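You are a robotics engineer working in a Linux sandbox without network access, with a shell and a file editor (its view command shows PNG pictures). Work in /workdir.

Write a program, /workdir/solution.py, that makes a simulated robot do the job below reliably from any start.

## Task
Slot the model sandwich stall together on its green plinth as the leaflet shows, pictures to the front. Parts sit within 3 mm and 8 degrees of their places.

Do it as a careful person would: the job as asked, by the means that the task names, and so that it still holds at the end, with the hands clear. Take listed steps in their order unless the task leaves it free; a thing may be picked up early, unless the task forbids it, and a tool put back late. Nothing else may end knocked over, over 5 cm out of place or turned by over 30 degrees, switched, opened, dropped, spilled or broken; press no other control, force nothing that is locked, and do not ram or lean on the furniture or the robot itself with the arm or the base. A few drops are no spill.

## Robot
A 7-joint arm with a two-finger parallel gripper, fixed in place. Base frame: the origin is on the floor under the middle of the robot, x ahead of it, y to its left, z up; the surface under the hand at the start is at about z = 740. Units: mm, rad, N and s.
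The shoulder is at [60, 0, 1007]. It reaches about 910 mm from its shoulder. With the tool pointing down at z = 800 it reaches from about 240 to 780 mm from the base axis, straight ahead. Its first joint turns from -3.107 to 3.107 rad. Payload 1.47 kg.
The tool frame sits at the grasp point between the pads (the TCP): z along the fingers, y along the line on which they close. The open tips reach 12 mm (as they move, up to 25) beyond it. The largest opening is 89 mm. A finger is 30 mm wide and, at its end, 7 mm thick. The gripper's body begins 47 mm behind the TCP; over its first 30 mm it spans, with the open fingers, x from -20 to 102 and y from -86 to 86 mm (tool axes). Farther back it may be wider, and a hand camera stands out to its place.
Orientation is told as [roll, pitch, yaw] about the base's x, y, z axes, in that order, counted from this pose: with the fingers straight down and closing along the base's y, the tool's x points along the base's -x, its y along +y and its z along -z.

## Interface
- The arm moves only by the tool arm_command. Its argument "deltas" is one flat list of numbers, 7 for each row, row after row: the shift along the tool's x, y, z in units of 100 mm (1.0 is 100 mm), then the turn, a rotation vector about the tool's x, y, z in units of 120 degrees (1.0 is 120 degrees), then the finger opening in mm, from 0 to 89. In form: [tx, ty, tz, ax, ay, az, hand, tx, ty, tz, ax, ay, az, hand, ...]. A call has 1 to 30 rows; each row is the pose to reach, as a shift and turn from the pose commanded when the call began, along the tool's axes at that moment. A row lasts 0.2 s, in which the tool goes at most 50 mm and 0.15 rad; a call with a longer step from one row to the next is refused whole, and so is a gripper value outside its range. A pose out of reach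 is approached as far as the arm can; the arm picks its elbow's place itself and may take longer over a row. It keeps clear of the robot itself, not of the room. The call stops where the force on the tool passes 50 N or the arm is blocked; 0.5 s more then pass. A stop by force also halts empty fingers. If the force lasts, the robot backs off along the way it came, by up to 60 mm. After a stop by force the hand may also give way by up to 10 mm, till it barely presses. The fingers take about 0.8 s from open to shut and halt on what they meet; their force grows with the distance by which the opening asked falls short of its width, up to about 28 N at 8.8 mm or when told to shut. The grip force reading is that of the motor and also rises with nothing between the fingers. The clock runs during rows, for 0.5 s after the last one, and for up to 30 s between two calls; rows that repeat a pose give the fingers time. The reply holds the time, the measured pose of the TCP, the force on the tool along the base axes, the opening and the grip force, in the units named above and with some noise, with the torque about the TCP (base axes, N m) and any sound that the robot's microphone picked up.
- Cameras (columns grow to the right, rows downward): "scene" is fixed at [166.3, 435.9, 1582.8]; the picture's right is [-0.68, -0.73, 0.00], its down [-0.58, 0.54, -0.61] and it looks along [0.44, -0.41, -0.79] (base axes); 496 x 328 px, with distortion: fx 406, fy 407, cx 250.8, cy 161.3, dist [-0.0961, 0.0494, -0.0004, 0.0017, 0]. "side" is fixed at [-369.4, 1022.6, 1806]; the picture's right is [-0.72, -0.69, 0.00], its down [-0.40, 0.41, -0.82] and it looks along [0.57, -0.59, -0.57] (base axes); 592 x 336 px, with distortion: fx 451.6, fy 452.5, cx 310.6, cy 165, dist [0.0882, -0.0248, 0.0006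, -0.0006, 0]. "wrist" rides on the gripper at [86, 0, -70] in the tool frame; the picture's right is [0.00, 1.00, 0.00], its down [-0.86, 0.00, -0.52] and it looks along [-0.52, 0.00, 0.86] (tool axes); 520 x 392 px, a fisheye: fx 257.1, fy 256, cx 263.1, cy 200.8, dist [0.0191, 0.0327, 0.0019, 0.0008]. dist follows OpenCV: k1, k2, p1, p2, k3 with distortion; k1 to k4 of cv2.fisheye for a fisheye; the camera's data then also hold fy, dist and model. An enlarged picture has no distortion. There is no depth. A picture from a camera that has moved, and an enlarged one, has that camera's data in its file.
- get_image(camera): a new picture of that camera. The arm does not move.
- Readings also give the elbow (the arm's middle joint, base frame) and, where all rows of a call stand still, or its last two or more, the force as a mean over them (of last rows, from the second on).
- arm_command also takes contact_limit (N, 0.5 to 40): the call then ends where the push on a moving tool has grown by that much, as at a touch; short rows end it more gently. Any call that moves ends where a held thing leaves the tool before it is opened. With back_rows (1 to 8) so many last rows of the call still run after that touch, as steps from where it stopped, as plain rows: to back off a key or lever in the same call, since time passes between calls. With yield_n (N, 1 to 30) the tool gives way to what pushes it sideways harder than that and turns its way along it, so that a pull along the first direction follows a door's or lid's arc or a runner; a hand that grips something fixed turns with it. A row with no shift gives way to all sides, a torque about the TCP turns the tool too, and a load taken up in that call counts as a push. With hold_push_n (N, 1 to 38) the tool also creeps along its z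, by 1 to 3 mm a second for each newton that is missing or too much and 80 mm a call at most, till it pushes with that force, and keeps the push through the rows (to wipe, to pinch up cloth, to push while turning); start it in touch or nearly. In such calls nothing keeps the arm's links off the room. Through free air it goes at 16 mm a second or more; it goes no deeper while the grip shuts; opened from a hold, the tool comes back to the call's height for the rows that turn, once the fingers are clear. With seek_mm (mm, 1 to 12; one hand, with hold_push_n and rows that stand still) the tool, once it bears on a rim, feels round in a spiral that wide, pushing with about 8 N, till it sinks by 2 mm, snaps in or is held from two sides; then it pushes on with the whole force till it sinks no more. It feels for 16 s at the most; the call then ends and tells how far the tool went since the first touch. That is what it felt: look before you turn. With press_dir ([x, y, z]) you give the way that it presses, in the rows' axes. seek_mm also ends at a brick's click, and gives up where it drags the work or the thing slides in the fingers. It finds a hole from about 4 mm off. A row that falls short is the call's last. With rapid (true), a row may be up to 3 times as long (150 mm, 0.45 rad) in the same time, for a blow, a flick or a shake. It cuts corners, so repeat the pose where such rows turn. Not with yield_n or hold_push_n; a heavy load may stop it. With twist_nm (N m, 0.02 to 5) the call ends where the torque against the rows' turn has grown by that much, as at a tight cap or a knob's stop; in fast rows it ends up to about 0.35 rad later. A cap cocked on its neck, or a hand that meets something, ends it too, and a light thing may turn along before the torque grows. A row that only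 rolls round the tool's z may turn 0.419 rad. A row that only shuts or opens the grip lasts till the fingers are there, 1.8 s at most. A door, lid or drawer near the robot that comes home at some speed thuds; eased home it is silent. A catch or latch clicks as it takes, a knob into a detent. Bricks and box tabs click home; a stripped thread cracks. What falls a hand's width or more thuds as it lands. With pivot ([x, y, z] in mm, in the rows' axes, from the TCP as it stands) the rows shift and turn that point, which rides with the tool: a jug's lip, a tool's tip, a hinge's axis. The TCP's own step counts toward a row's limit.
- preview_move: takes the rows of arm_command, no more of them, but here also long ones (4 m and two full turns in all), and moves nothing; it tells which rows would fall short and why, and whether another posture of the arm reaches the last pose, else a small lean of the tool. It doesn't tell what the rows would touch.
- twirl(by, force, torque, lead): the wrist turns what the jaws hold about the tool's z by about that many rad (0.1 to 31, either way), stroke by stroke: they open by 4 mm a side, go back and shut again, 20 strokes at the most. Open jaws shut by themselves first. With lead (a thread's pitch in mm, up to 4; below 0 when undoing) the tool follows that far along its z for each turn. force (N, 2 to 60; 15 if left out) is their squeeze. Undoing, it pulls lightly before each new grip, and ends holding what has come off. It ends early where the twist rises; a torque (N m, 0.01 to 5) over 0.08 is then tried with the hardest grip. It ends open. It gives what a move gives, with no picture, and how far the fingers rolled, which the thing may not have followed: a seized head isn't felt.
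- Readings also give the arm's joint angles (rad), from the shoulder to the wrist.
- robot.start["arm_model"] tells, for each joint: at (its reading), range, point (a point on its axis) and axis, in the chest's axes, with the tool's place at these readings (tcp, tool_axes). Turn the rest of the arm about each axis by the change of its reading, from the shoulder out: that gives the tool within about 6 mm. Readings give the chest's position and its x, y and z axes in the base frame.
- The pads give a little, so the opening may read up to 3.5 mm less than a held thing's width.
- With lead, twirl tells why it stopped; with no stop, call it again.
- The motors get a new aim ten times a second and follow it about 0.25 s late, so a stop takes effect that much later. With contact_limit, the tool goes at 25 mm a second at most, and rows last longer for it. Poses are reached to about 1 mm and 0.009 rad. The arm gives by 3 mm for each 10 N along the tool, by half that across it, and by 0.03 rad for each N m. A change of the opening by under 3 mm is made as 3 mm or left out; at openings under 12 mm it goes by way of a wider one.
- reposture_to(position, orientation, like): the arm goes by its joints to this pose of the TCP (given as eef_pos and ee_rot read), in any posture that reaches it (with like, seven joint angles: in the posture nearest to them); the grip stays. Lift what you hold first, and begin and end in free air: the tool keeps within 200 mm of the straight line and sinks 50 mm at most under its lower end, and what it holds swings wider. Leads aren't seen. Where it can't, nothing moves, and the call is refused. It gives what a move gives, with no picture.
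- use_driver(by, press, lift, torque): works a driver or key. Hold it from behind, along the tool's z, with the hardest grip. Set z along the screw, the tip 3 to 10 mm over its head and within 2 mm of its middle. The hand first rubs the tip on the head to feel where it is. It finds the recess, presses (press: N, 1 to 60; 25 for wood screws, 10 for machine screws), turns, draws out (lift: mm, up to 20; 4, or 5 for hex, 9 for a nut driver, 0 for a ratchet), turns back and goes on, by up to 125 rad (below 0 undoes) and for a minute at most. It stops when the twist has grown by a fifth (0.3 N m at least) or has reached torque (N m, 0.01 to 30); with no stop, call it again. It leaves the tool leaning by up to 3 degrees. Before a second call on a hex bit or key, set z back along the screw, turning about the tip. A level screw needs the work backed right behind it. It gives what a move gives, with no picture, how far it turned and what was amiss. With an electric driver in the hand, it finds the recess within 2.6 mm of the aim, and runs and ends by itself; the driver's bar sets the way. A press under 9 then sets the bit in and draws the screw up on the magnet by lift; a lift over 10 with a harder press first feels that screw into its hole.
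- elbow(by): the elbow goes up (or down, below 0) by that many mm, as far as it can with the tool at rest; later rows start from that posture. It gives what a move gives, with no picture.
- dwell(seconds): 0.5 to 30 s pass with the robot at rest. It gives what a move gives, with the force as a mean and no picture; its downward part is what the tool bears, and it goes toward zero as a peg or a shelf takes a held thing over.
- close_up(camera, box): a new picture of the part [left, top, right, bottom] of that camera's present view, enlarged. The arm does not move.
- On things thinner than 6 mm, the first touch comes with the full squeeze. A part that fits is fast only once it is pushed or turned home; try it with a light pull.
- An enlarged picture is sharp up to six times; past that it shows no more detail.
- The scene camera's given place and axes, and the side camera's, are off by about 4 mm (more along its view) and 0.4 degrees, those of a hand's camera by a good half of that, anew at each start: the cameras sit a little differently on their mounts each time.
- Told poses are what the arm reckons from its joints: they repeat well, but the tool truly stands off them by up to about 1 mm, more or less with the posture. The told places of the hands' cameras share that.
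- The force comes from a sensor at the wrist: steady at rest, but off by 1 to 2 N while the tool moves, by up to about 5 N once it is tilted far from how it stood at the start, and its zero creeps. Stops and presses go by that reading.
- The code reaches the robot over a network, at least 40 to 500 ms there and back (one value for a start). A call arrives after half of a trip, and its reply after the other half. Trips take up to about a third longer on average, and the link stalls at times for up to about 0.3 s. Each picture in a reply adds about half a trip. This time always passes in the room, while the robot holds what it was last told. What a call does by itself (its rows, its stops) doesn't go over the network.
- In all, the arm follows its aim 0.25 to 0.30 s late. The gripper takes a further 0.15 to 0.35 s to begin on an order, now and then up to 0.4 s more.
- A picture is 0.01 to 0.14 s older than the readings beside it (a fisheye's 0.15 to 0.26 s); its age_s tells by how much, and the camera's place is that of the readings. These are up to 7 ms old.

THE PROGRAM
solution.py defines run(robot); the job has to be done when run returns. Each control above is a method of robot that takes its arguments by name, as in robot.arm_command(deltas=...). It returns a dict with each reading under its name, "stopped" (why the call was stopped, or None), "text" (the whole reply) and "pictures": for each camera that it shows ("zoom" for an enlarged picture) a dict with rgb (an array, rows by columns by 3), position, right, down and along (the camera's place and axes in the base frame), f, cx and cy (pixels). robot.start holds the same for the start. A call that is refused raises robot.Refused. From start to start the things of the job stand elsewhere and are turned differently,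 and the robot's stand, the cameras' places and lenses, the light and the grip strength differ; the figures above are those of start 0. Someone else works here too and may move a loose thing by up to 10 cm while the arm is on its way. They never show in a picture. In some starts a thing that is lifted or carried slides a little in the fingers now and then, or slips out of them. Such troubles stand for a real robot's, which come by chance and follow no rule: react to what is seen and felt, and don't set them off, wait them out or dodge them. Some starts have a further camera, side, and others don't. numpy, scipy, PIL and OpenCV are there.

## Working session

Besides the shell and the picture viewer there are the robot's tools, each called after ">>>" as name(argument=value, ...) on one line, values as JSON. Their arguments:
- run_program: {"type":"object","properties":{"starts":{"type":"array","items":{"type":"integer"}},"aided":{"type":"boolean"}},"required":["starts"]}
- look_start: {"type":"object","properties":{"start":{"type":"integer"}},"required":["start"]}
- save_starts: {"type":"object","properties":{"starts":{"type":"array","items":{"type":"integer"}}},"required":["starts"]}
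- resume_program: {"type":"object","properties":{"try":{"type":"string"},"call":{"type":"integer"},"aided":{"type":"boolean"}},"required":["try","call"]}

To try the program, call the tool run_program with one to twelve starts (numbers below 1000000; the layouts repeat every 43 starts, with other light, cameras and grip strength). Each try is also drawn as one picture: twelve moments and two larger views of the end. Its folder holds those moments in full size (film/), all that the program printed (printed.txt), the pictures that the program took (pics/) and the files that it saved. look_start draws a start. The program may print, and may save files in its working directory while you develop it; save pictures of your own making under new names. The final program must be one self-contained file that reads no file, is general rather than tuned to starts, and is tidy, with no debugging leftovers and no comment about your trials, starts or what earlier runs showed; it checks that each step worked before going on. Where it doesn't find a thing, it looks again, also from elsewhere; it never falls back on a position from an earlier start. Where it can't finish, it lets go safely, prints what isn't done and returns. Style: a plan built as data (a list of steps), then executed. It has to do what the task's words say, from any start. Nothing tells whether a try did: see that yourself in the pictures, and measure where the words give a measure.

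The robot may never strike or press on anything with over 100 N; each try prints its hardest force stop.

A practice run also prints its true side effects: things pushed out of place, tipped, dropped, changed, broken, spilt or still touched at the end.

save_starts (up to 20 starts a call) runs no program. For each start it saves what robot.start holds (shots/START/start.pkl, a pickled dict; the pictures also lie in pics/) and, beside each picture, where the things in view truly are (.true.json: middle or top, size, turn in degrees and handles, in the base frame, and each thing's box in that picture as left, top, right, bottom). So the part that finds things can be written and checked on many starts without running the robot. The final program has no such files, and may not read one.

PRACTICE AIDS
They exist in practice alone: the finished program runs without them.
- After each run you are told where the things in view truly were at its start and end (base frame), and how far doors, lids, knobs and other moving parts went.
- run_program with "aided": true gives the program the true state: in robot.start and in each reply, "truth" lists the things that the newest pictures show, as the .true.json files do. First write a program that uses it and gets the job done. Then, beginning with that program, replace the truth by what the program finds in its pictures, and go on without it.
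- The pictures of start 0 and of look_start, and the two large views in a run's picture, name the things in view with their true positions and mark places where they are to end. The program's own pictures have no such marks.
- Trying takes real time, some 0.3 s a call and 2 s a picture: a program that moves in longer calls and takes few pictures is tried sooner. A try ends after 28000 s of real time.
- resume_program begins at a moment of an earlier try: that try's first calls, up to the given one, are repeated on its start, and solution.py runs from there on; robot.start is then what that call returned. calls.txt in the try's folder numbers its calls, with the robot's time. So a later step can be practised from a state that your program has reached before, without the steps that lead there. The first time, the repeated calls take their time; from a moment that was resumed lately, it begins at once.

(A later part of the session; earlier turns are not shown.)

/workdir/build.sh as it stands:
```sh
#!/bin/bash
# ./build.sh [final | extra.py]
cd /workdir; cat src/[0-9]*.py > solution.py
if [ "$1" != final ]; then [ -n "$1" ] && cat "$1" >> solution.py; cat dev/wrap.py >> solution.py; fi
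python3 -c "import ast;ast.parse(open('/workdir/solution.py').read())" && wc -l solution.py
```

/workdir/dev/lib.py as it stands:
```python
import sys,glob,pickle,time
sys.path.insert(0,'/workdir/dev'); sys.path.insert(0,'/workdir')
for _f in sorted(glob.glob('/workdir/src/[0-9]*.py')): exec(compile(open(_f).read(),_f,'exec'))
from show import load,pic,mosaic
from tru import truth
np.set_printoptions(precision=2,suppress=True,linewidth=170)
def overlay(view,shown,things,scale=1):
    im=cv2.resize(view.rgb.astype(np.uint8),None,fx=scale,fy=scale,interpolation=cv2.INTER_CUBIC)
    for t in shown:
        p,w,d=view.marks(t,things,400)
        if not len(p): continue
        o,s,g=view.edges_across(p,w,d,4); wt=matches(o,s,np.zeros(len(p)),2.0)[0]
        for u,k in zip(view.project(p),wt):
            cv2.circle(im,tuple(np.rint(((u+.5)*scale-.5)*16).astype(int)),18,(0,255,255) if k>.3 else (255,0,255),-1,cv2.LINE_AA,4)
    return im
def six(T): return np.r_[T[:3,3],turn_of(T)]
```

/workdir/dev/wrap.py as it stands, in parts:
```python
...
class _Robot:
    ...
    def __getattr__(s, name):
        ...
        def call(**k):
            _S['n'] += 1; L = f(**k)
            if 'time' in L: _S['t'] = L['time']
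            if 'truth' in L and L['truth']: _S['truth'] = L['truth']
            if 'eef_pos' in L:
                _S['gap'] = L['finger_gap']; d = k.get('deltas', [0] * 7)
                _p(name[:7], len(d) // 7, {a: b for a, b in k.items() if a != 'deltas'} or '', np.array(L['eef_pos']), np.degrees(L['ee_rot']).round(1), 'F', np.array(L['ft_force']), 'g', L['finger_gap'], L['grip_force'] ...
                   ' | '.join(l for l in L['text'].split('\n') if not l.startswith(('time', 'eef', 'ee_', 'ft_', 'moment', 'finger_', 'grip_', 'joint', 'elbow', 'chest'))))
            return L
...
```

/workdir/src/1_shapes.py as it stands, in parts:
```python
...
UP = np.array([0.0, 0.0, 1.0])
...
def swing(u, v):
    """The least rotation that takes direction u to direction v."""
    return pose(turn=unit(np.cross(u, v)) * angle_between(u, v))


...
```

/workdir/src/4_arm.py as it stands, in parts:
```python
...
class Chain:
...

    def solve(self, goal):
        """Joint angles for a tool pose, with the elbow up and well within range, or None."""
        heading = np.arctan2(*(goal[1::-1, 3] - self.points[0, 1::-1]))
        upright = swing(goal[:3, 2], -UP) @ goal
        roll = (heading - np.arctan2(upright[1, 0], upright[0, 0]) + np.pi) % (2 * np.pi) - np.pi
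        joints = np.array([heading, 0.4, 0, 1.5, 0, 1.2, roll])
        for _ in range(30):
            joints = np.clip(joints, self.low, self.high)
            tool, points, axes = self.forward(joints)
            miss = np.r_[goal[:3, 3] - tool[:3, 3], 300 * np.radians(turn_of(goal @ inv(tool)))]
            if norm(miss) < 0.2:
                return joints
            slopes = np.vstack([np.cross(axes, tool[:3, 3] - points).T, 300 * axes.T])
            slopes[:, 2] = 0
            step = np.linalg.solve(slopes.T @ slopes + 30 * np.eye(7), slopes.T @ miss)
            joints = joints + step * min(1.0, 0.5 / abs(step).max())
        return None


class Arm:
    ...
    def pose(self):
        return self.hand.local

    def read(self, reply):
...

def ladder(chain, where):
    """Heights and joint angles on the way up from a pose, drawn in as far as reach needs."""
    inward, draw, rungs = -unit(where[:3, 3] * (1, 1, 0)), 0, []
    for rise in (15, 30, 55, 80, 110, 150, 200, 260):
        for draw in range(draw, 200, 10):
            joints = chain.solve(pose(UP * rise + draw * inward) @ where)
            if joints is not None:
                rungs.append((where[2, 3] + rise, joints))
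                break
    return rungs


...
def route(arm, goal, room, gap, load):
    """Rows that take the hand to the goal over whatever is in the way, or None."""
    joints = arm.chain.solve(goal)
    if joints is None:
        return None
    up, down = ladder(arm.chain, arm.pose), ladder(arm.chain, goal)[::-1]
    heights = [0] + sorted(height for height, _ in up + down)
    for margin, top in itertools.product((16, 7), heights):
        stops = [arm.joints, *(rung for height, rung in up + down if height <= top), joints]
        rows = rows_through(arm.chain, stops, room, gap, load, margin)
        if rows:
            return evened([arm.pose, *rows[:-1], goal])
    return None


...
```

View /workdir/m.png

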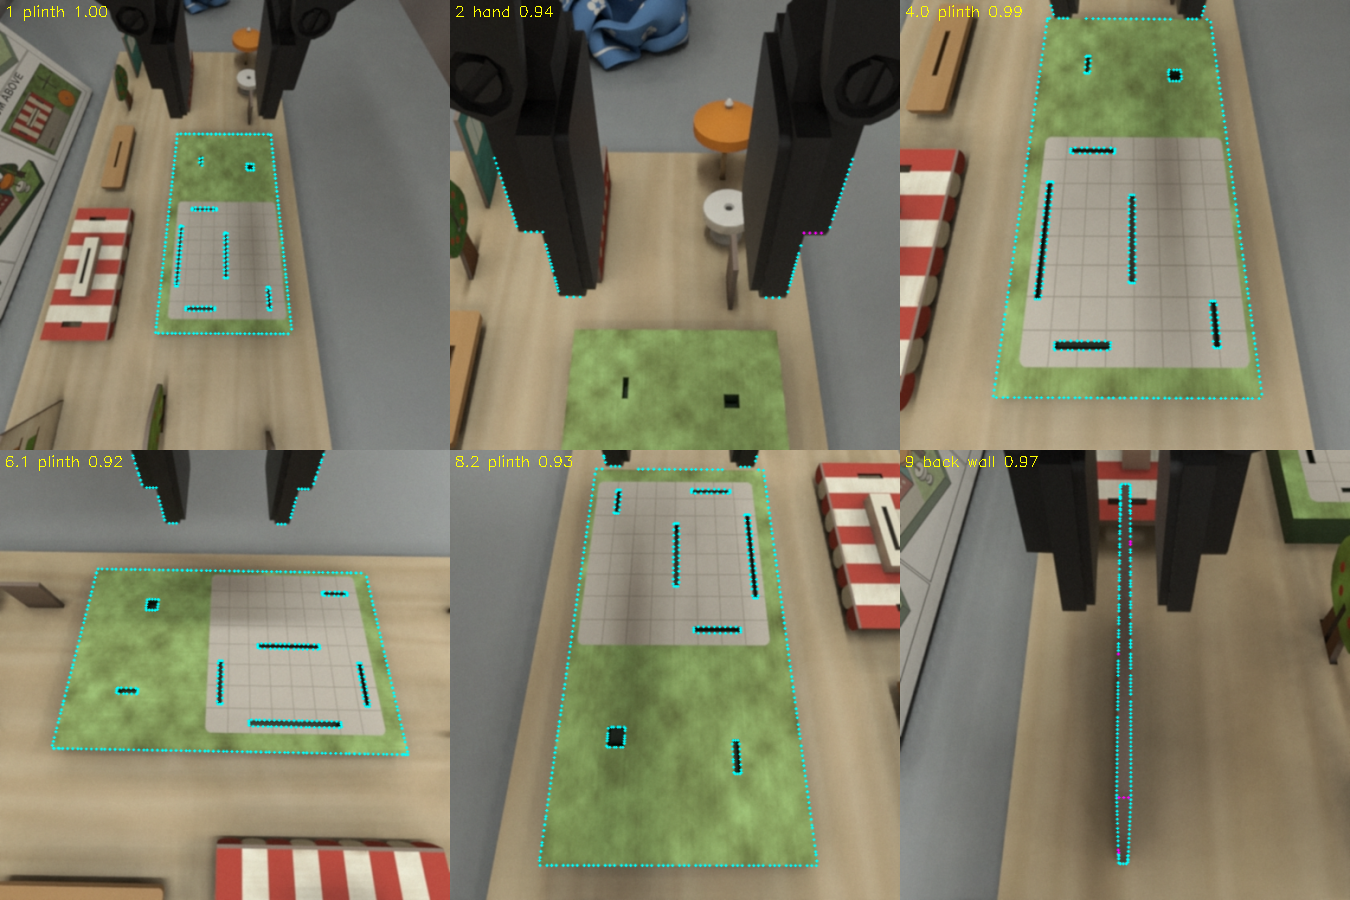

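```bash
cd /workdir && python3 - <<'E'
s=open('src/4_arm.py').read()
s=s.replace('''    def solve(self, goal):
        """Joint angles for a tool pose, with the elbow up and well within range, or None."""
        heading = np.arctan2(*(goal[1::-1, 3] - self.points[0, 1::-1]))
        upright = swing(goal[:3, 2], -UP) @ goal
        roll = (heading - np.arctan2(upright[1, 0], upright[0, 0]) + np.pi) % (2 * np.pi) - np.pi
        joints = np.array([heading, 0.4, 0, 1.5, 0, 1.2, roll])
        for _ in range(30):
            joints = np.clip(joints, self.low, self.high)
''','''    def solve(self, goal, like=None):
        """Joint angles for a tool pose, or None; like the given ones, or with the elbow up."""
        heading = np.arctan2(*(goal[1::-1, 3] - self.points[0, 1::-1]))
        level = swing(goal[:3, 2], -UP) @ goal
        roll = (heading - np.arctan2(level[1, 0], level[0, 0]) + np.pi) % (2 * np.pi) - np.pi
        joints = np.array([heading, 0.4, 0, 1.5, 0, 1.2, roll]) if like is None else like
        low, high = np.minimum(self.low, joints - 0.1), np.maximum(self.high, joints + 0.1)
        if like is None:
            low, high = self.low, self.high
        for _ in range(30):
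            joints = np.clip(joints, low, high)
''')
s=s.replace("def ladder(chain, where):","def ladder(chain, where, like):")
s=s.replace("joints = chain.solve(pose(UP * rise + draw * inward) @ where)","joints = chain.solve(pose(UP * rise + draw * inward) @ where, like)")
s=s.replace("ladder(arm.chain, arm.pose), ladder(arm.chain, goal)[::-1]","ladder(arm.chain, arm.pose, arm.joints), ladder(arm.chain, goal, joints)[::-1]")
open('src/4_arm.py','w').write(s)
E
./build.sh
```

```text
1279 solution.py
```

>>> run_program(starts=[2])

```text
start 2: the program ran to its end; ended at 176 s after 87 calls; force stops 0; side effects: stall side0 is still touched; picture: runs/011_start2/film.png
truly, at the start (base frame, mm): stall back wall middle [685.0, 265.0, 788.0], turned -90.0 degrees; stall side wall middle [600.0, 305.0, 791.0], turned -90.0 degrees; stall side wall middle [685.0, -175.0, 791.0], turned -90.0 degrees; dotted stall panel middle [600.0, -135.0, 770.0], turned -90.0 degrees; model chalkboard middle [515.0, -80.0, 771.0], turned -90.0 degrees; dark tree half middle [685.0, -100.0, 787.0], turned -90.0 degrees; stall counter middle [680.0, -10.0, 769.0], turned -90.0 degrees; striped stall roof middle [679.0, 117.0, 774.0], turned -90.0 degrees; stall sign middle [515.0, 265.0, 767.0], turned -90.0 degrees; pale tree half middle [600.0, 225.0, 780.0], turned -90.0 degrees; model table middle [515.0, -130.0, 764.0], turned -90.0 degrees; model parasol middle [515.0, -188.0, 783.0], turned -90.0 degrees; blue napkin middle [594.0, -408.0, 764.0], its own corners [[649.0, -351.0, 779.0], [585.0, -361.0, 753.0], [542.0, -510.0, 773.0], [672.0, -435.0, 754.0]], 25% lying open; stall plinth middle [550.0, 65.0, 764.0], turned -90.0 degrees
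truly, at the end (base frame, mm): stall back wall middle [595.0, 106.0, 804.0], turned -90.0 degrees; stall side wall middle [568.0, 151.0, 819.0], turned -180.0 degrees; stall side wall middle [685.0, -175.0, 791.0], turned -90.0 degrees; dotted stall panel middle [600.0, -135.0, 770.0], turned -90.0 degrees; model chalkboard middle [515.0, -80.0, 771.0], turned -90.0 degrees; dark tree half middle [685.0, -100.0, 787.0], turned -90.0 degrees; stall counter middle [680.0, -10.0, 769.0], turned -90.0 degrees; striped stall roof middle [679.0, 117.0, 774.0], turned -90.0 degrees; stall sign middle [515.0, 265.0, 767.0], turned -90.0 degrees; pale tree half middle [600.0, 225.0, 780.0], turned -90.0 degrees; model table middle [515.0, -130.0, 764.0], turned -90.0 degrees; model parasol middle [515.0, -188.0, 783.0], turned -90.0 degrees; stall plinth middle [550.0, 65.0, 764.0], turned -90.0 degrees; stall parts board middle [595.0, 65.0, 756.0], turned -90.0 degrees; stall leaflet middle [861.0, 67.0, 873.0], turned -93.0 degrees; yellow napkin middle [681.0, 540.0, 763.0], its own corners [[633.0, 555.0, 740.0], [603.0, 506.0, 792.0], [780.0, 519.0, 768.0], [721.0, 505.0, 740.0]], 20% lying open
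fitted: back wall
Traceback (most recent call last):
  File "solution.py", line 1276, in run
    try: _run0(_Robot(robot))
         ~~~~~^^^^^^^^^^^^^^^
  File "solution.py", line 1209, in run
    job.do(step)
    ~~~~~~^^^^^^
  File "solution.py", line 1174, in do
    self.seat(step, part, grip)
    ~~~~~~~~~^^^^^^^^^^^^^^^^^^
  File "solution.py", line 1255, in g
    r = f(self, *a, **k)
  File "solution.py", line 1109, in seat
    self.feel_in(step, part, turn)
    ~~~~~~~~~~~~^^^^^^^^^^^^^^^^^^
  File "solution.py", line 1271, in _feel
    try: return _fi(self, step, part, turn, *a)
                ~~~^^^^^^^^^^^^^^^^^^^^^^^^^^^^
  File "solution.py", line 1156, in feel_in
    raise Trouble(f"the {part.name} does not go in")
<run_path>.Trouble: the left wall does not go in

calls 87 time 175.3 pics 10 cpu 11
```

```bash
cd /workdir && sed -i "s/'chest'))))/'chest', 'mean'))))/; s/, 'j', np.array(L\['joint angles'\]), /, 'j3', round(L['joint angles'][2], 1), /" dev/wrap.py; sed -e 's/ j \[[^]]*\]//; s/mean force.*//; s/arm_com//; s/{.contact_limit.: \(.\)}/c\1/' runs/011_start2/trace.txt | sed -n 27,92p | cut -c1-140; python3 dev/rv.py 011 3 520 10 11 12 13 14
```

```text
[18 52]  7  [685.  264.2 852.9] [  0.1   0.  -90.3] F [0.2 0.  0.1] g 2.9 21.0  
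[18 52] >> seat back wall
[19 57]  18  [587.1 104.9 865.4] [  0.1   0.  -89.9] F [0.1 0.1 0.1] g 2.9 20.8  
[20 57]   fit#10 v[7] q=0.96 plinth:[ 0.56  0.11 -0.78  0.    0.    0.11]
[20 57]   fit#11 v[7] q=0.95 back wall:[ 0.83  0.06  0.86  0.05  0.29 -0.03]
[21 60]  5  [595.1 105.  859.2] [  0.1   0.  -89.9] F [ 0.1 -0.1 -0.1] g 2.9 20.7  
[21 60]     off [-0.3  -0.11 12.74  0.02  0.36 -0.01]
[22 62]  7 c4 [595.3 105.2 848.1] [  0.1   0.  -89.9] F [-0.2  0.1  0.7] g 2.9 20.7 stopped in row 7: the force on the tool changed by as mu
[22 62]     off [-0.5   0.09  1.64  0.02  0.36 -0.01]
[22 62] >> release back wall
[23 64]  4  [595.4 105.2 848.1] [  0.1   0.  -89.9] F [ 0.4  0.2 -0.1] g 12.8 0.1  
[24 66]  7  [594.7 105.2 883.3] [  0.1   0.  -89.9] F [ 0.1 -0.1 -0.2] g 12.8 0.0  
[24 66] >> choose left wall
[24 66] << choose (array([-0.,  0., 80.,  0., -0.,  0.]), 3) cpu 0.0
[24 66] >> pick left wall
[25 71]  16  [600.9 304.2 874.6] [ -0.1   0.  -90.1] F [0.2 0.  0.3] g 12.8 0.0  
[26 71]   fit#12 v[8] q=0.87 left wall:[0.15 0.01 0.5  0.15 0.14 0.04]
[27 74]  5 c5 [600.9 303.7 840.6] [  0.5  -0.1 -90. ] F [0.1 0.1 0.2] g 12.8 0.1  
[28 76]  3 c5 [600.1 304.7 835.7] [  0.3   0.3 -90. ] F [ 0.2 -0.1  0.1] g 12.8 0.1  
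[29 78]  4  [600.1 304.7 835.8] [  0.2   0.3 -90. ] F [0.1 0.2 0.2] g 2.9 20.8  
[30 80]  7  [600.  304.9 855.6] [  0.2   0.3 -90. ] F [0.2 0.1 0. ] g 2.9 20.9  
[30 80] >> seat left wall
[31 89]  30  [574.9 199.4 912. ] [   2.    -1.5 -157.6] F [0.3 0.3 0. ] g 2.9 21.3  
[32 93]  15  [569.  163.7 868.6] [   0.     0.2 -179.9] F [0.1 0.1 0.1] g 2.9 21.1  
[33 93]   fit#13 v[9] q=0.98 plinth:[-0.87 -2.39 -1.74 -0.   -0.   -0.14]
[33 93]   fit#14 v[9] q=0.98 left wall:[-0.14  0.13  0.81  0.11  0.02 -0.03]
[34 96]  6  [570.  150.6 861.8] [  -0.2    0.2 -179.9] F [0.1 1.1 2.7] g 2.9 21.0  
[34 96]     off [ 0.14  0.41 14.02 -0.18 -0.06  0.15]
[35 97]  3  [570.4 150.8 861.8] [  -0.1    0.  -179.9] F [-1.1  0.7  5.8] g 2.9 21.3  
[35 97]     off [ 0.1   0.3  14.03 -0.12 -0.29  0.15]
[36 99]  3  [570.7 151.3 861.8] [  -0.1   -0.1 -179.9] F [-1.8  0.2  7.5] g 2.9 21.5  
[36 99]     off [-0.02 -0.2  14.03 -0.12 -0.4   0.15]
[37 100]  7 c4 [571.4 151.2 860.9] [   0.1    0.1 -179.9] F [ 0.1 -0.3  0. ] g 2.9 21.2 stopped in row 3: the force on the tool changed by a
[37 100]     off [-1.08  0.26 13.13  0.11 -0.17  0.15]
[38 101]  1  [570.3 151.1 863.2] [   0.     0.1 -179.9] F [ 0.4 -0.3  0.1] g 2.9 20.6  
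[38 101]     off [ 0.02  0.18 15.42 -0.01 -0.17  0.15]
[39 103]  3  [569.8 152.1 864.2] [   0.     0.1 -179.9] F [0.4 0.2 0. ] g 2.9 20.7  
[39 103]     off [ 0.52 -0.82 16.42 -0.01 -0.17  0.15]
[40 105]  3  [570.4 151.2 863.2] [   0.     0.2 -179.9] F [0.1 0.  0.1] g 2.9 21.3  
[40 105]     off [-0.17  0.08 15.42 -0.01 -0.11  0.15]
[41 106]  8 c4 [570.8 151.7 861. ] [   0.     0.1 -179.9] F [ 0.3  0.5 -0.2] g 2.9 21.1 stopped in row 4: the force on the tool changed by a
[41 106]     off [-0.48 -0.42 13.22 -0.01 -0.17  0.15]
[42 108]  1  [570.7 151.2 863.2] [   0.     0.2 -179.9] F [ 0.1 -0.1  0.1] g 2.9 21.2  
[42 108]     off [-0.47  0.08 15.42 -0.01 -0.11  0.15]
[43 109]  3  [569.8 150.6 864.2] [   0.     0.1 -179.9] F [0.2 0.3 0. ] g 2.9 21.3  
[43 109]     off [ 0.52  0.68 16.42 -0.01 -0.17  0.15]
[44 111]  3  [569.8 152.2 863.1] [   0.     0.2 -179.9] F [ 0.2 -0.1  0.2] g 2.9 20.7  
[44 111]     off [ 0.43 -0.92 15.32 -0.01 -0.11  0.15]
[45 112]  3  [570.4 151.3 862.9] [   0.     0.1 -179.9] F [ 0.2  0.2 -0.2] g 2.9 21.1  
[45 112]     off [-0.08 -0.02 15.12 -0.01 -0.17  0.15]
[46 114]  8 c4 [570.3 151.2 860.9] [   0.     0.1 -179.9] F [0.5 0.2 0.2] g 2.9 21.4 stopped in row 4: the force on the tool changed by as m
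[46 114]     off [ 0.02  0.08 13.12 -0.01 -0.17  0.15]
[47 115]  1  [570.4 151.1 862.8] [   0.     0.1 -179.9] F [-0.1  0.   0. ] g 2.9 21.5  
[47 115]     off [-0.08  0.18 15.02 -0.01 -0.17  0.15]
[48 117]  3  [569.5 150.7 863.9] [   0.     0.2 -179.9] F [ 0.1 -0.1 -0.1] g 2.9 21.1  
[48 117]     off [ 0.73  0.58 16.12 -0.01 -0.11  0.15]
[49 118]  8 c4 [570.3 150.8 860.8] [   0.     0.2 -179.9] F [ 0.3  0.2 -0.1] g 2.9 21.3 stopped in row 4: the force on the tool changed by a
[49 118]     off [-0.07  0.48 13.02 -0.01 -0.11  0.15]
[50 120]  1  [570.  150.6 863. ] [   0.     0.2 -179.9] F [ 0.1  0.2 -0.2] g 2.9 21.3  
[50 120]     off [ 0.23  0.68 15.22 -0.01 -0.11  0.15]
[51 121]  3  [570.  150.6 862.9] [   0.     0.2 -179.9] F [0.2 0.1 0. ] g 2.9 21.2  
[51 121]     off [ 0.23  0.68 15.12 -0.01 -0.11  0.15]
[52 123]  3  [570.2 152.  863.8] [   0.     0.1 -179.9] F [ 0.2 -0.1 -0.1] g 2.9 21.1  
[52 123]     off [ 0.12 -0.72 16.02 -0.01 -0.17  0.15]
[53 124]  3  [570.2 152.  863.8] [   0.     0.2 -179.9] F [ 0.4 -0.2 -0.1] g 2.9 20.9  
[53 124]     off [ 0.03 -0.72 16.02 -0.01 -0.11  0.15]
```

View /workdir/m.png

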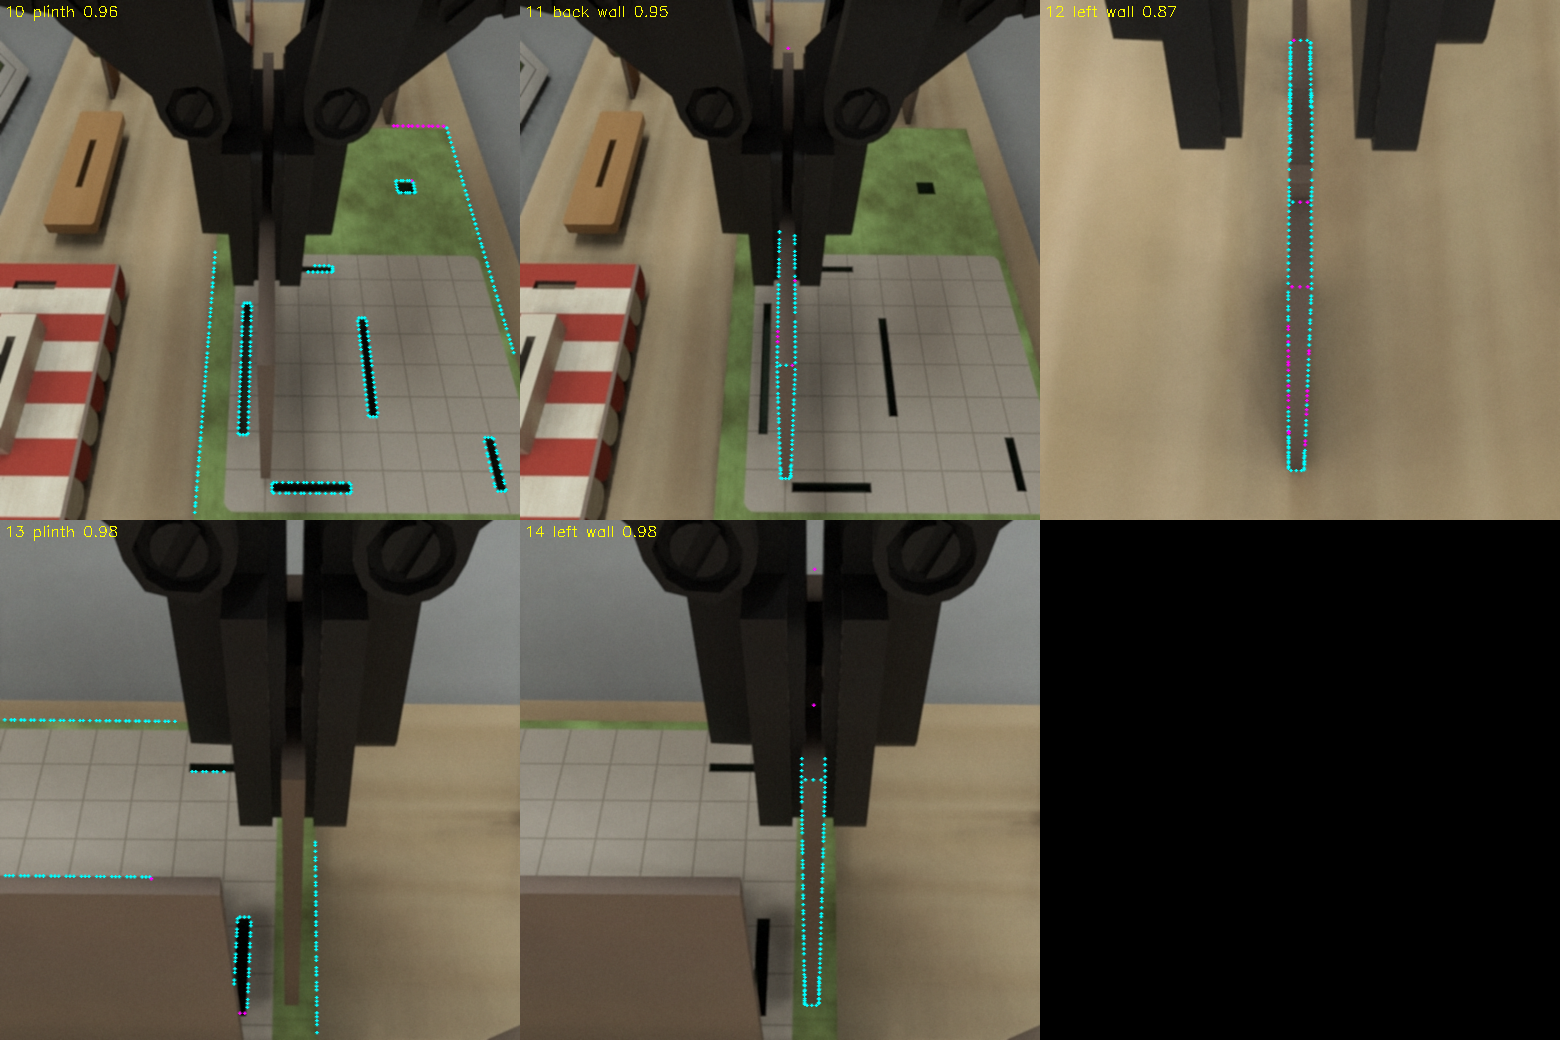

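```bash
cd /workdir; ls; cat build.sh; wc -l src/*.py dev/*.py
```

```text
build.sh
dev
m.png
m2.png
pics
runs
shots
solution.py
src
start0
tru.py
#!/bin/bash
# ./build.sh [final | extra.py]
cd /workdir; cat src/[0-9]*.py > solution.py
if [ "$1" != final ]; then [ -n "$1" ] && cat "$1" >> solution.py; cat dev/wrap.py >> solution.py; fi
python3 -c "import ast;ast.parse(open('/workdir/solution.py').read())" && wc -l solution.py
  284 src/1_shapes.py
   96 src/2_kit.py
  277 src/3_vision.py
  204 src/4_arm.py
   42 src/5_plan.py
  307 src/6_job.py
   52 dev/base.py
   40 dev/fit0.py
   35 dev/kin0.py
   18 dev/kin_only.py
   16 dev/lib.py
   10 dev/m2.py
    4 dev/m3.py
    5 dev/m4.py
   17 dev/m5.py
   23 dev/meas.py
   18 dev/rv.py
   16 dev/s2.py
   11 dev/s3.py
   14 dev/show.py
   34 dev/sim.py
   24 dev/survey.py
   31 dev/t1.py
   22 dev/t2.py
   26 dev/t3.py
   15 dev/v0.py
   21 dev/v1.py
   11 dev/v2.py
   17 dev/v3.py
    6 dev/v4.py
    9 dev/v5.py
   11 dev/v6.py
   69 dev/wrap.py
 1785 total
```

```bash
cd /workdir; cat src/1_shapes.py src/2_kit.py
```

```text
"""Slots the model sandwich stall together on its plinth, in the leaflet's order.

Every thing has a model of edges and convex solids. The edges are fitted to enlarged
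pictures to tell where it is; the solids tell what hides it and where the hand has room.
Lengths are in mm and angles in degrees. Poses are 4 x 4 matrices.
"""
import functools
import itertools
from dataclasses import dataclass

import cv2
import numpy as np
from scipy.ndimage import gaussian_filter1d, maximum_filter
from scipy.spatial import ConvexHull
from scipy.spatial.transform import Rotation

norm = np.linalg.norm
UP = np.array([0.0, 0.0, 1.0])


class Trouble(Exception):
    """A step did not work as it should."""


# ---------------------------------------------------------------- poses

def pose(shift=(0, 0, 0), turn=(0, 0, 0)):
    """The pose with this shift and this rotation vector."""
    result = np.eye(4)
    result[:3, :3] = cv2.Rodrigues(np.radians(np.asarray(turn, float)))[0]
    result[:3, 3] = shift
    return result


def at(x, y, z):
    return pose((x, y, z))


def rx(angle):
    return pose(turn=(angle, 0, 0))


def ry(angle):
    return pose(turn=(0, angle, 0))


def rz(angle):
    return pose(turn=(0, 0, angle))


def frame(origin, *axes):
    result = pose(origin)
    result[:3, :3] = Rotation.from_matrix(np.column_stack(axes)).as_matrix()
    return result


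def inv(a):
    result = np.eye(4)
    result[:3, :3] = a[:3, :3].T
    result[:3, 3] = -a[:3, 3] @ a[:3, :3]
    return result


def apply(a, points):
    return np.asarray(points, float) @ a[:3, :3].T + a[:3, 3]


def turn_of(a):
    return Rotation.from_matrix(a[:3, :3]).as_rotvec(degrees=True)


def apart(a, b):
    """The distance and the angle between two poses."""
    return norm(a[:3, 3] - b[:3, 3]), norm(turn_of(inv(a) @ b))


def between(a, b, share):
    step = inv(a) @ b
    return a @ pose(step[:3, 3] * share, turn_of(step) * share)


def unit(v):
    return v / np.maximum(norm(v, axis=-1, keepdims=True), 1e-9)


def angle_between(u, v):
    return np.degrees(np.arccos(np.clip(unit(u) @ unit(v), -1, 1)))


def swing(u, v):
    """The least rotation that takes direction u to direction v."""
    return pose(turn=unit(np.cross(u, v)) * angle_between(u, v))


# ---------------------------------------------------------------- shapes

def along(a, b, spacing, least=2):
    """Points spread evenly between a and b."""
    count = max(least, int(norm(b - a) / spacing))
    return a + np.outer((np.arange(count) + 0.5) / count, b - a)


class Shape:
    """Convex solids, each given by its corners, and the edges that show in pictures.

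    An edge is (start, end, dark), where dark points to its darker side or is zero.
    A turned shape also has a profile of (radius, z), which gives its outline in each view.
    """

    def __init__(self, solids=(), edges=(), profile=()):
        self.solids = [np.array(corners, float) for corners in solids]
        self.edges, self.profile = list(edges), profile

    def __add__(self, other):
        return Shape(self.solids + other.solids, self.edges + other.edges, self.profile)

    def hulls(self):
        return [ConvexHull(corners) for corners in self.solids]

    def planes(self):
        """The faces of all solids, and the index at which each solid's faces begin."""
        faces = [np.unique(hull.equations.round(5), axis=0) for hull in self.hulls]
        return np.vstack(faces), np.cumsum([0] + [len(f) for f in faces[:-1]])

    def skin(self):
        """Points along the creases of the solids."""
        points = list(self.solids)
        for hull in self.hulls:
            for i, k in itertools.product(range(len(hull.simplices)), range(3)):
                j = hull.neighbors[i, k]
                a, b = hull.points[np.delete(hull.simplices[i], k)]
                creased = hull.equations[i, :3] @ hull.equations[j, :3] < 0.999
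                if i < j and creased and norm(b - a) > 6:
                    points.append(along(a, b, max(4.5, norm(b - a) / 14), 1))
        return np.vstack(points)

    def centre(self):
        corners = np.vstack(self.solids)
        return (corners.min(0) + corners.max(0)) / 2

    def radius(self):
        return norm(np.vstack(self.solids) - self.centre, axis=1).max()

    def fixed_marks(self):
        return self.marks_of(self.edges)

    @staticmethod
    def marks_of(edges):
        """Rows of point, direction, dark side and edge length, spread along the edges."""
        rows = [np.zeros((0, 10))]
        for a, b, dark in edges:
            points = along(a, b, 1.0)
            rest = np.r_[unit(b - a), dark, norm(b - a)]
            rows.append(np.c_[points, np.tile(rest, (len(points), 1))])
        return np.vstack(rows)

    def marks(self, eye):
        """The marks on the edges, with those on the outline as seen from the eye."""
        limbs = []
        for (r0, z0), (r1, z1) in zip(self.profile, self.profile[1:]):
            if abs(z1 - z0) < 2.5:
                continue
            reach = (r0 + (r1 - r0) * (eye[2] - z0) / (z1 - z0)) / max(norm(eye[:2]), 1e-6)
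            for side in (-1, 1) if abs(reach) < 1 else ():
                w = np.arctan2(eye[1], eye[0]) + side * np.arccos(reach)
                out = np.array([np.cos(w), np.sin(w), 0])
                limbs.append(edge(r0 * out + z0 * UP, r1 * out + z1 * UP))
        return np.vstack([self.fixed_marks, self.marks_of(limbs)])

    def distance(self, points):
        """How far each point is outside the solids, or less near their corners."""
        planes, starts = self.planes
        heights = points @ planes[:, :3].T + planes[:, 3]
        return np.maximum.reduceat(heights, starts, axis=1).min(1)

    def hides(self, eye, points, grow):
        """Which points the solids, grown by that much, hide from the eye."""
        planes, starts = self.planes
        height = planes[:, :3] @ eye + planes[:, 3] - grow
        slope = (points - eye) @ planes[:, :3].T
        slope[slope == 0] = 1e-9
        crossing = -height / slope
        enter = np.maximum.reduceat(np.where(slope < 0, crossing, 0.05), starts, axis=1)
        leave = np.minimum.reduceat(np.where(slope > 0, crossing, 1.0), starts, axis=1)
        return (np.maximum(enter, 0.05) < np.minimum(leave, 1.0)).any(1)


def edge(start, end, dark=(0, 0, 0)):
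    return np.array([start, end, dark], float)


def loop(points, dark=False):
    """The edges round a flat polygon, whose inside may be dark."""
    points = np.array(points, float)
    return [edge(a, b, dark * unit(points.mean(0) - (a + b) / 2))
            for a, b in zip(points, np.roll(points, -1, 0)) if norm(b - a) > 0.5]


def corners(xs, ys, zs):
    return np.array(list(itertools.product(xs, ys, zs)), float)


def oblong(x, y, z, length, width):
    return [(x + i * length / 2, y + j * width / 2, z)
            for i, j in ((-1, -1), (1, -1), (1, 1), (-1, 1))]


def circle(radius, z, sides):
    w = np.arange(sides) * 2 * np.pi / sides
    return np.c_[radius * np.cos(w), radius * np.sin(w), np.full(sides, z)]


def block(length, width, low, high, y=0.0, sharp=True):
    """A box; one with rounded corners shows no upright edges."""
    foot, top = (np.array(oblong(0, y, z, length, width), float) for z in (low, high))
    uprights = [edge(a, b) for a, b in zip(foot, top)] if sharp else []
    return Shape([np.vstack([foot, top])], loop(foot) + loop(top) + uprights)


def slot(x, y, z, length, width, dark=True):
    return Shape(edges=loop(oblong(x, y, z, length, width), dark))


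def plate(*pieces):
    """A 3 mm plate, from the (x, z) of its right half, in convex pieces from the bottom up."""
    half = [point for piece in pieces for point in piece]
    outline = half + [(-x, z) for x, z in reversed(half)]
    front, back = (np.array([(x, y, z) for x, z in outline]) for y in (-1.5, 1.5))
    solids = [np.vstack([corners((-x, x), (-1.5, 1.5), (z,)) for x, z in piece])
              for piece in pieces]
    before, after = (unit(np.roll(front, k, 0) - front) for k in (1, -1))
    sharp = abs((before * after).sum(1)) < 0.5
    across = [edge(a, b) for a, b in zip(front[sharp], back[sharp])]
    return Shape(solids, loop(front) + loop(back) + across)


def foot_tab(length):
    return [(length / 2 - 2, -10), (length / 2, -8), (length / 2, 0)]


def top_tab(length, z):
    return [(length / 2, z), (length / 2, z + 4), (length / 2 - 2, z + 6)]


def turned(*pieces):
    """A round shape, from its (radius, z) in convex pieces from the bottom up."""
    profile = [point for piece in pieces for point in piece]
    solids = [np.vstack([circle(r, z, 12) for r, z in piece]) for piece in pieces]
    rings = [loop(circle(r, z, 24)) for r, z in dict.fromkeys(profile) if r > 3]
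    return Shape(solids, itertools.chain(*rings), profile)


class Thing:
    """A shape at a pose, which is counted from its parent if it has one."""

    def __init__(self, name, shape=None, local=None, parent=None):
        self.name, self.shape, self.local, self.parent = name, shape, local, parent

    def pose_given(self, known):
        """Its pose if the things in known had the poses told there."""
        if self in known:
            return known[self]
        return self.local if self.parent is None else self.parent.pose_given(known) @ self.local

    @property
    def pose(self):
        return self.pose_given({})

    @property
    def centre(self):
        return apply(self.pose, self.shape.centre)

    def rides_on(self, other):
        return self is other or (self.parent is not None and self.parent.rides_on(other))

    def put(self, where, parent=None):
        self.local = where if parent is None else inv(parent.pose) @ where
        self.parent = parent


# ---------------------------------------------------------------- the kit and the hand
# Seen from the front, a part's x goes right, its y back and its z up. Its origin is the
# middle of the face that it stands on; that of the plinth and the board is on top.

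CROWN = [(7.5, 27), (16.5, 29.3), (22, 34.7), (24, 42), (22, 50), (14, 64), (8, 70)]
TRUNK = [(11, 0), (7.5, 27)]
SIDE_WALL = plate(foot_tab(26), [(21, 0), (21, 74)], top_tab(16, 74))
SHAPES = {
    "board": block(560, 260, -16, 0),
    "plinth": (block(210, 120, -16, 0) + slot(-40, 45, 0, 56.5, 3.5)
               + slot(-86.5, 21.5, 0, 3.5, 26.5) + slot(6.5, 21.5, 0, 3.5, 26.5)
               + slot(-40, -2, 0, 42.5, 3.5) + slot(66, 28, 0, 13.5, 3.5)
               + slot(58, -31, 0, 8.5, 8.5) + slot(-78, -42, 0, 18.5, 3.5)),
    "back wall": plate(foot_tab(56), [(48, 0), (48, 74)]),
    "left wall": SIDE_WALL,
    "right wall": SIDE_WALL,
    "dotted panel": plate(foot_tab(42), [(48, 0), (48, 32)], top_tab(36, 32)),
    "counter": block(86, 24, 0, 6, sharp=False) + slot(0, 0, 6, 36.5, 3.5),
    "roof": (block(116, 56, 0, 3) + block(50, 13, 3, 13.5) + slot(0, 0, 13.5, 30.5, 3.5)
             + slot(-46.5, 4, 3, 4.2, 17.2, False) + slot(46.5, 4, 3, 4.2, 17.2, False)
             + Shape([corners((-58, 58), (-29.5, -28), (-9, 3))],
                     [edge((-58, -29.5, 3), (58, -29.5, 3))])),
    "sign": plate(foot_tab(30),
                  [(27, 0), (29.8, 1.2), (31, 4), (31, 28), (29.8, 30.8), (27, 32)]),
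    "dark tree": plate(foot_tab(13), TRUNK, CROWN + [(3.4, 71.2), (1.75, 68.5), (1.75, 36)]),
    "pale tree": plate([(1.75, 36), (1.75, 0)] + TRUNK, CROWN + [(0, 72)]),
    "table": (turned([(3, -10), (4, -9), (4, 0)], [(11, 0), (11, 3), (7, 6)],
                     [(7, 6), (7, 19)], [(17, 19), (16.8, 26.7)])
              + Shape(edges=loop(circle(3.5, 27, 12)))),
    "parasol": turned([(0.6, 0), (2, 3), (2, 52)], [(23, 52), (23, 60), (2, 71)],
                      [(2, 71), (3, 73.5), (1, 77)]),
    "chalkboard": plate(foot_tab(18), [(14, 0), (14, 40)]),
}

# Colours, as the logarithms of red and of blue over green, at a point of each part.
COLOURS = {
    "plinth": ((-0.13, -0.5), (60, 0, 0)), "table": ((0.05, -0.08), (0, 0, 19)),
    "parasol": ((0.6, -1.3), (0, 0, 56)),
}

# The parts board has a holder for each part.
HOLDERS = {
    "plinth": (0, -45, 16), "back wall": (-200, 90, 0), "left wall": (-240, 5, 0),
    "right wall": (240, 90, 0), "dotted panel": (200, 5, 0), "counter": (75, 85, 10),
    "roof": (-52, 85, 16), "sign": (-200, -80, 0), "dark tree": (165, 90, 0),
    "pale tree": (-160, 5, -12), "table": (195, -80, 0), "parasol": (253, -80, -12),
    "chalkboard": (145, -80, 0),
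}

# The bench under the board, and the room behind it in which the leaflet stands.
SURROUNDINGS = Shape([
    corners((-1500, 1500), (-1500, 1500), (-100, -16)),
    np.vstack([corners((-330, 330), (138, 500), (-16,)), corners((-330, 330), (235, 500), (270,))]),
])


def tip_of(gap):
    """How far the fingertips reach beyond the TCP."""
    return np.interp(gap, (24, 36, 48, 62, 89), (25, 24.7, 23.4, 20.9, 12.4))


def prism(half_width, side, *outline):
    """The corners of a link of the gripper, from its (y, z) outline."""
    return [(x, side * y, z) for x in (-half_width, half_width) for y, z in outline]


@functools.lru_cache(maxsize=None)
def hand_shape(gap):
    """The fingers, the gripper's body, its camera and the wrist, in the tool frame."""
    tip, inner = tip_of(gap), gap / 2
    outer, back, joint = inner + 6.5, inner + 13.3, (inner + 30.5, tip - 56.5)
    out, high = (np.interp(gap, (3, 36, 60, 89), sizes)
                 for sizes in ((55, 69, 78, 87), (-37.5, -45.5, -52, -62)))
    solids, edges = [], []
    for side in (-1, 1):
        solids += [
            prism(15.5, side, (inner, tip - 40), (inner, tip - 2), (outer, tip - 2), (outer, tip - 40))
            + prism(13.5, side, (inner, tip), (outer, tip)),
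            prism(8, side, (outer, tip - 42), (outer, tip - 9), (back, tip - 9), (back, tip - 42)),
            prism(14, side, (inner + 1, tip - 42), (inner + 17, tip - 44), (inner + 19, -50), (5, -50)),
            prism(8.5, side, (back + 1, tip - 41), joint, (back, tip - 60)),
            prism(6.5, side, joint, (out, high), (out, high - 6), (45, high - 22)),
        ]
        edges += [edge((x, side * y0, tip - z0), (x, side * y1, tip - z1)) for x, y0, z0, y1, z1 in (
            (15.5, outer, 18, outer, 4), (15.5, inner + 2, 2.6, outer - 0.7, 2.6),
            (8, back, 30, back, 13.5), (8, back - 5, 12.5, back - 0.7, 12.5))]
    solids += [
        np.vstack([corners((-22, 29), (-53, 53), (-47,)), corners((-37, 37), (-53, 53), (-155,))]),
        corners((-57, -25), (-16, 16), (-80, -122)),
        prism(13, 1, (77, -76), (97, -65), (110, -88), (90, -100)) @ np.eye(3)[[1, 0, 2]],
        prism(6, 1, (90, -85), (90, -100), (30, -115), (30, -130)) @ np.eye(3)[[1, 0, 2]],
        np.vstack([circle(42, -155, 8), circle(55, -290, 8)]),
    ]
    return Shape(solids, edges)
```

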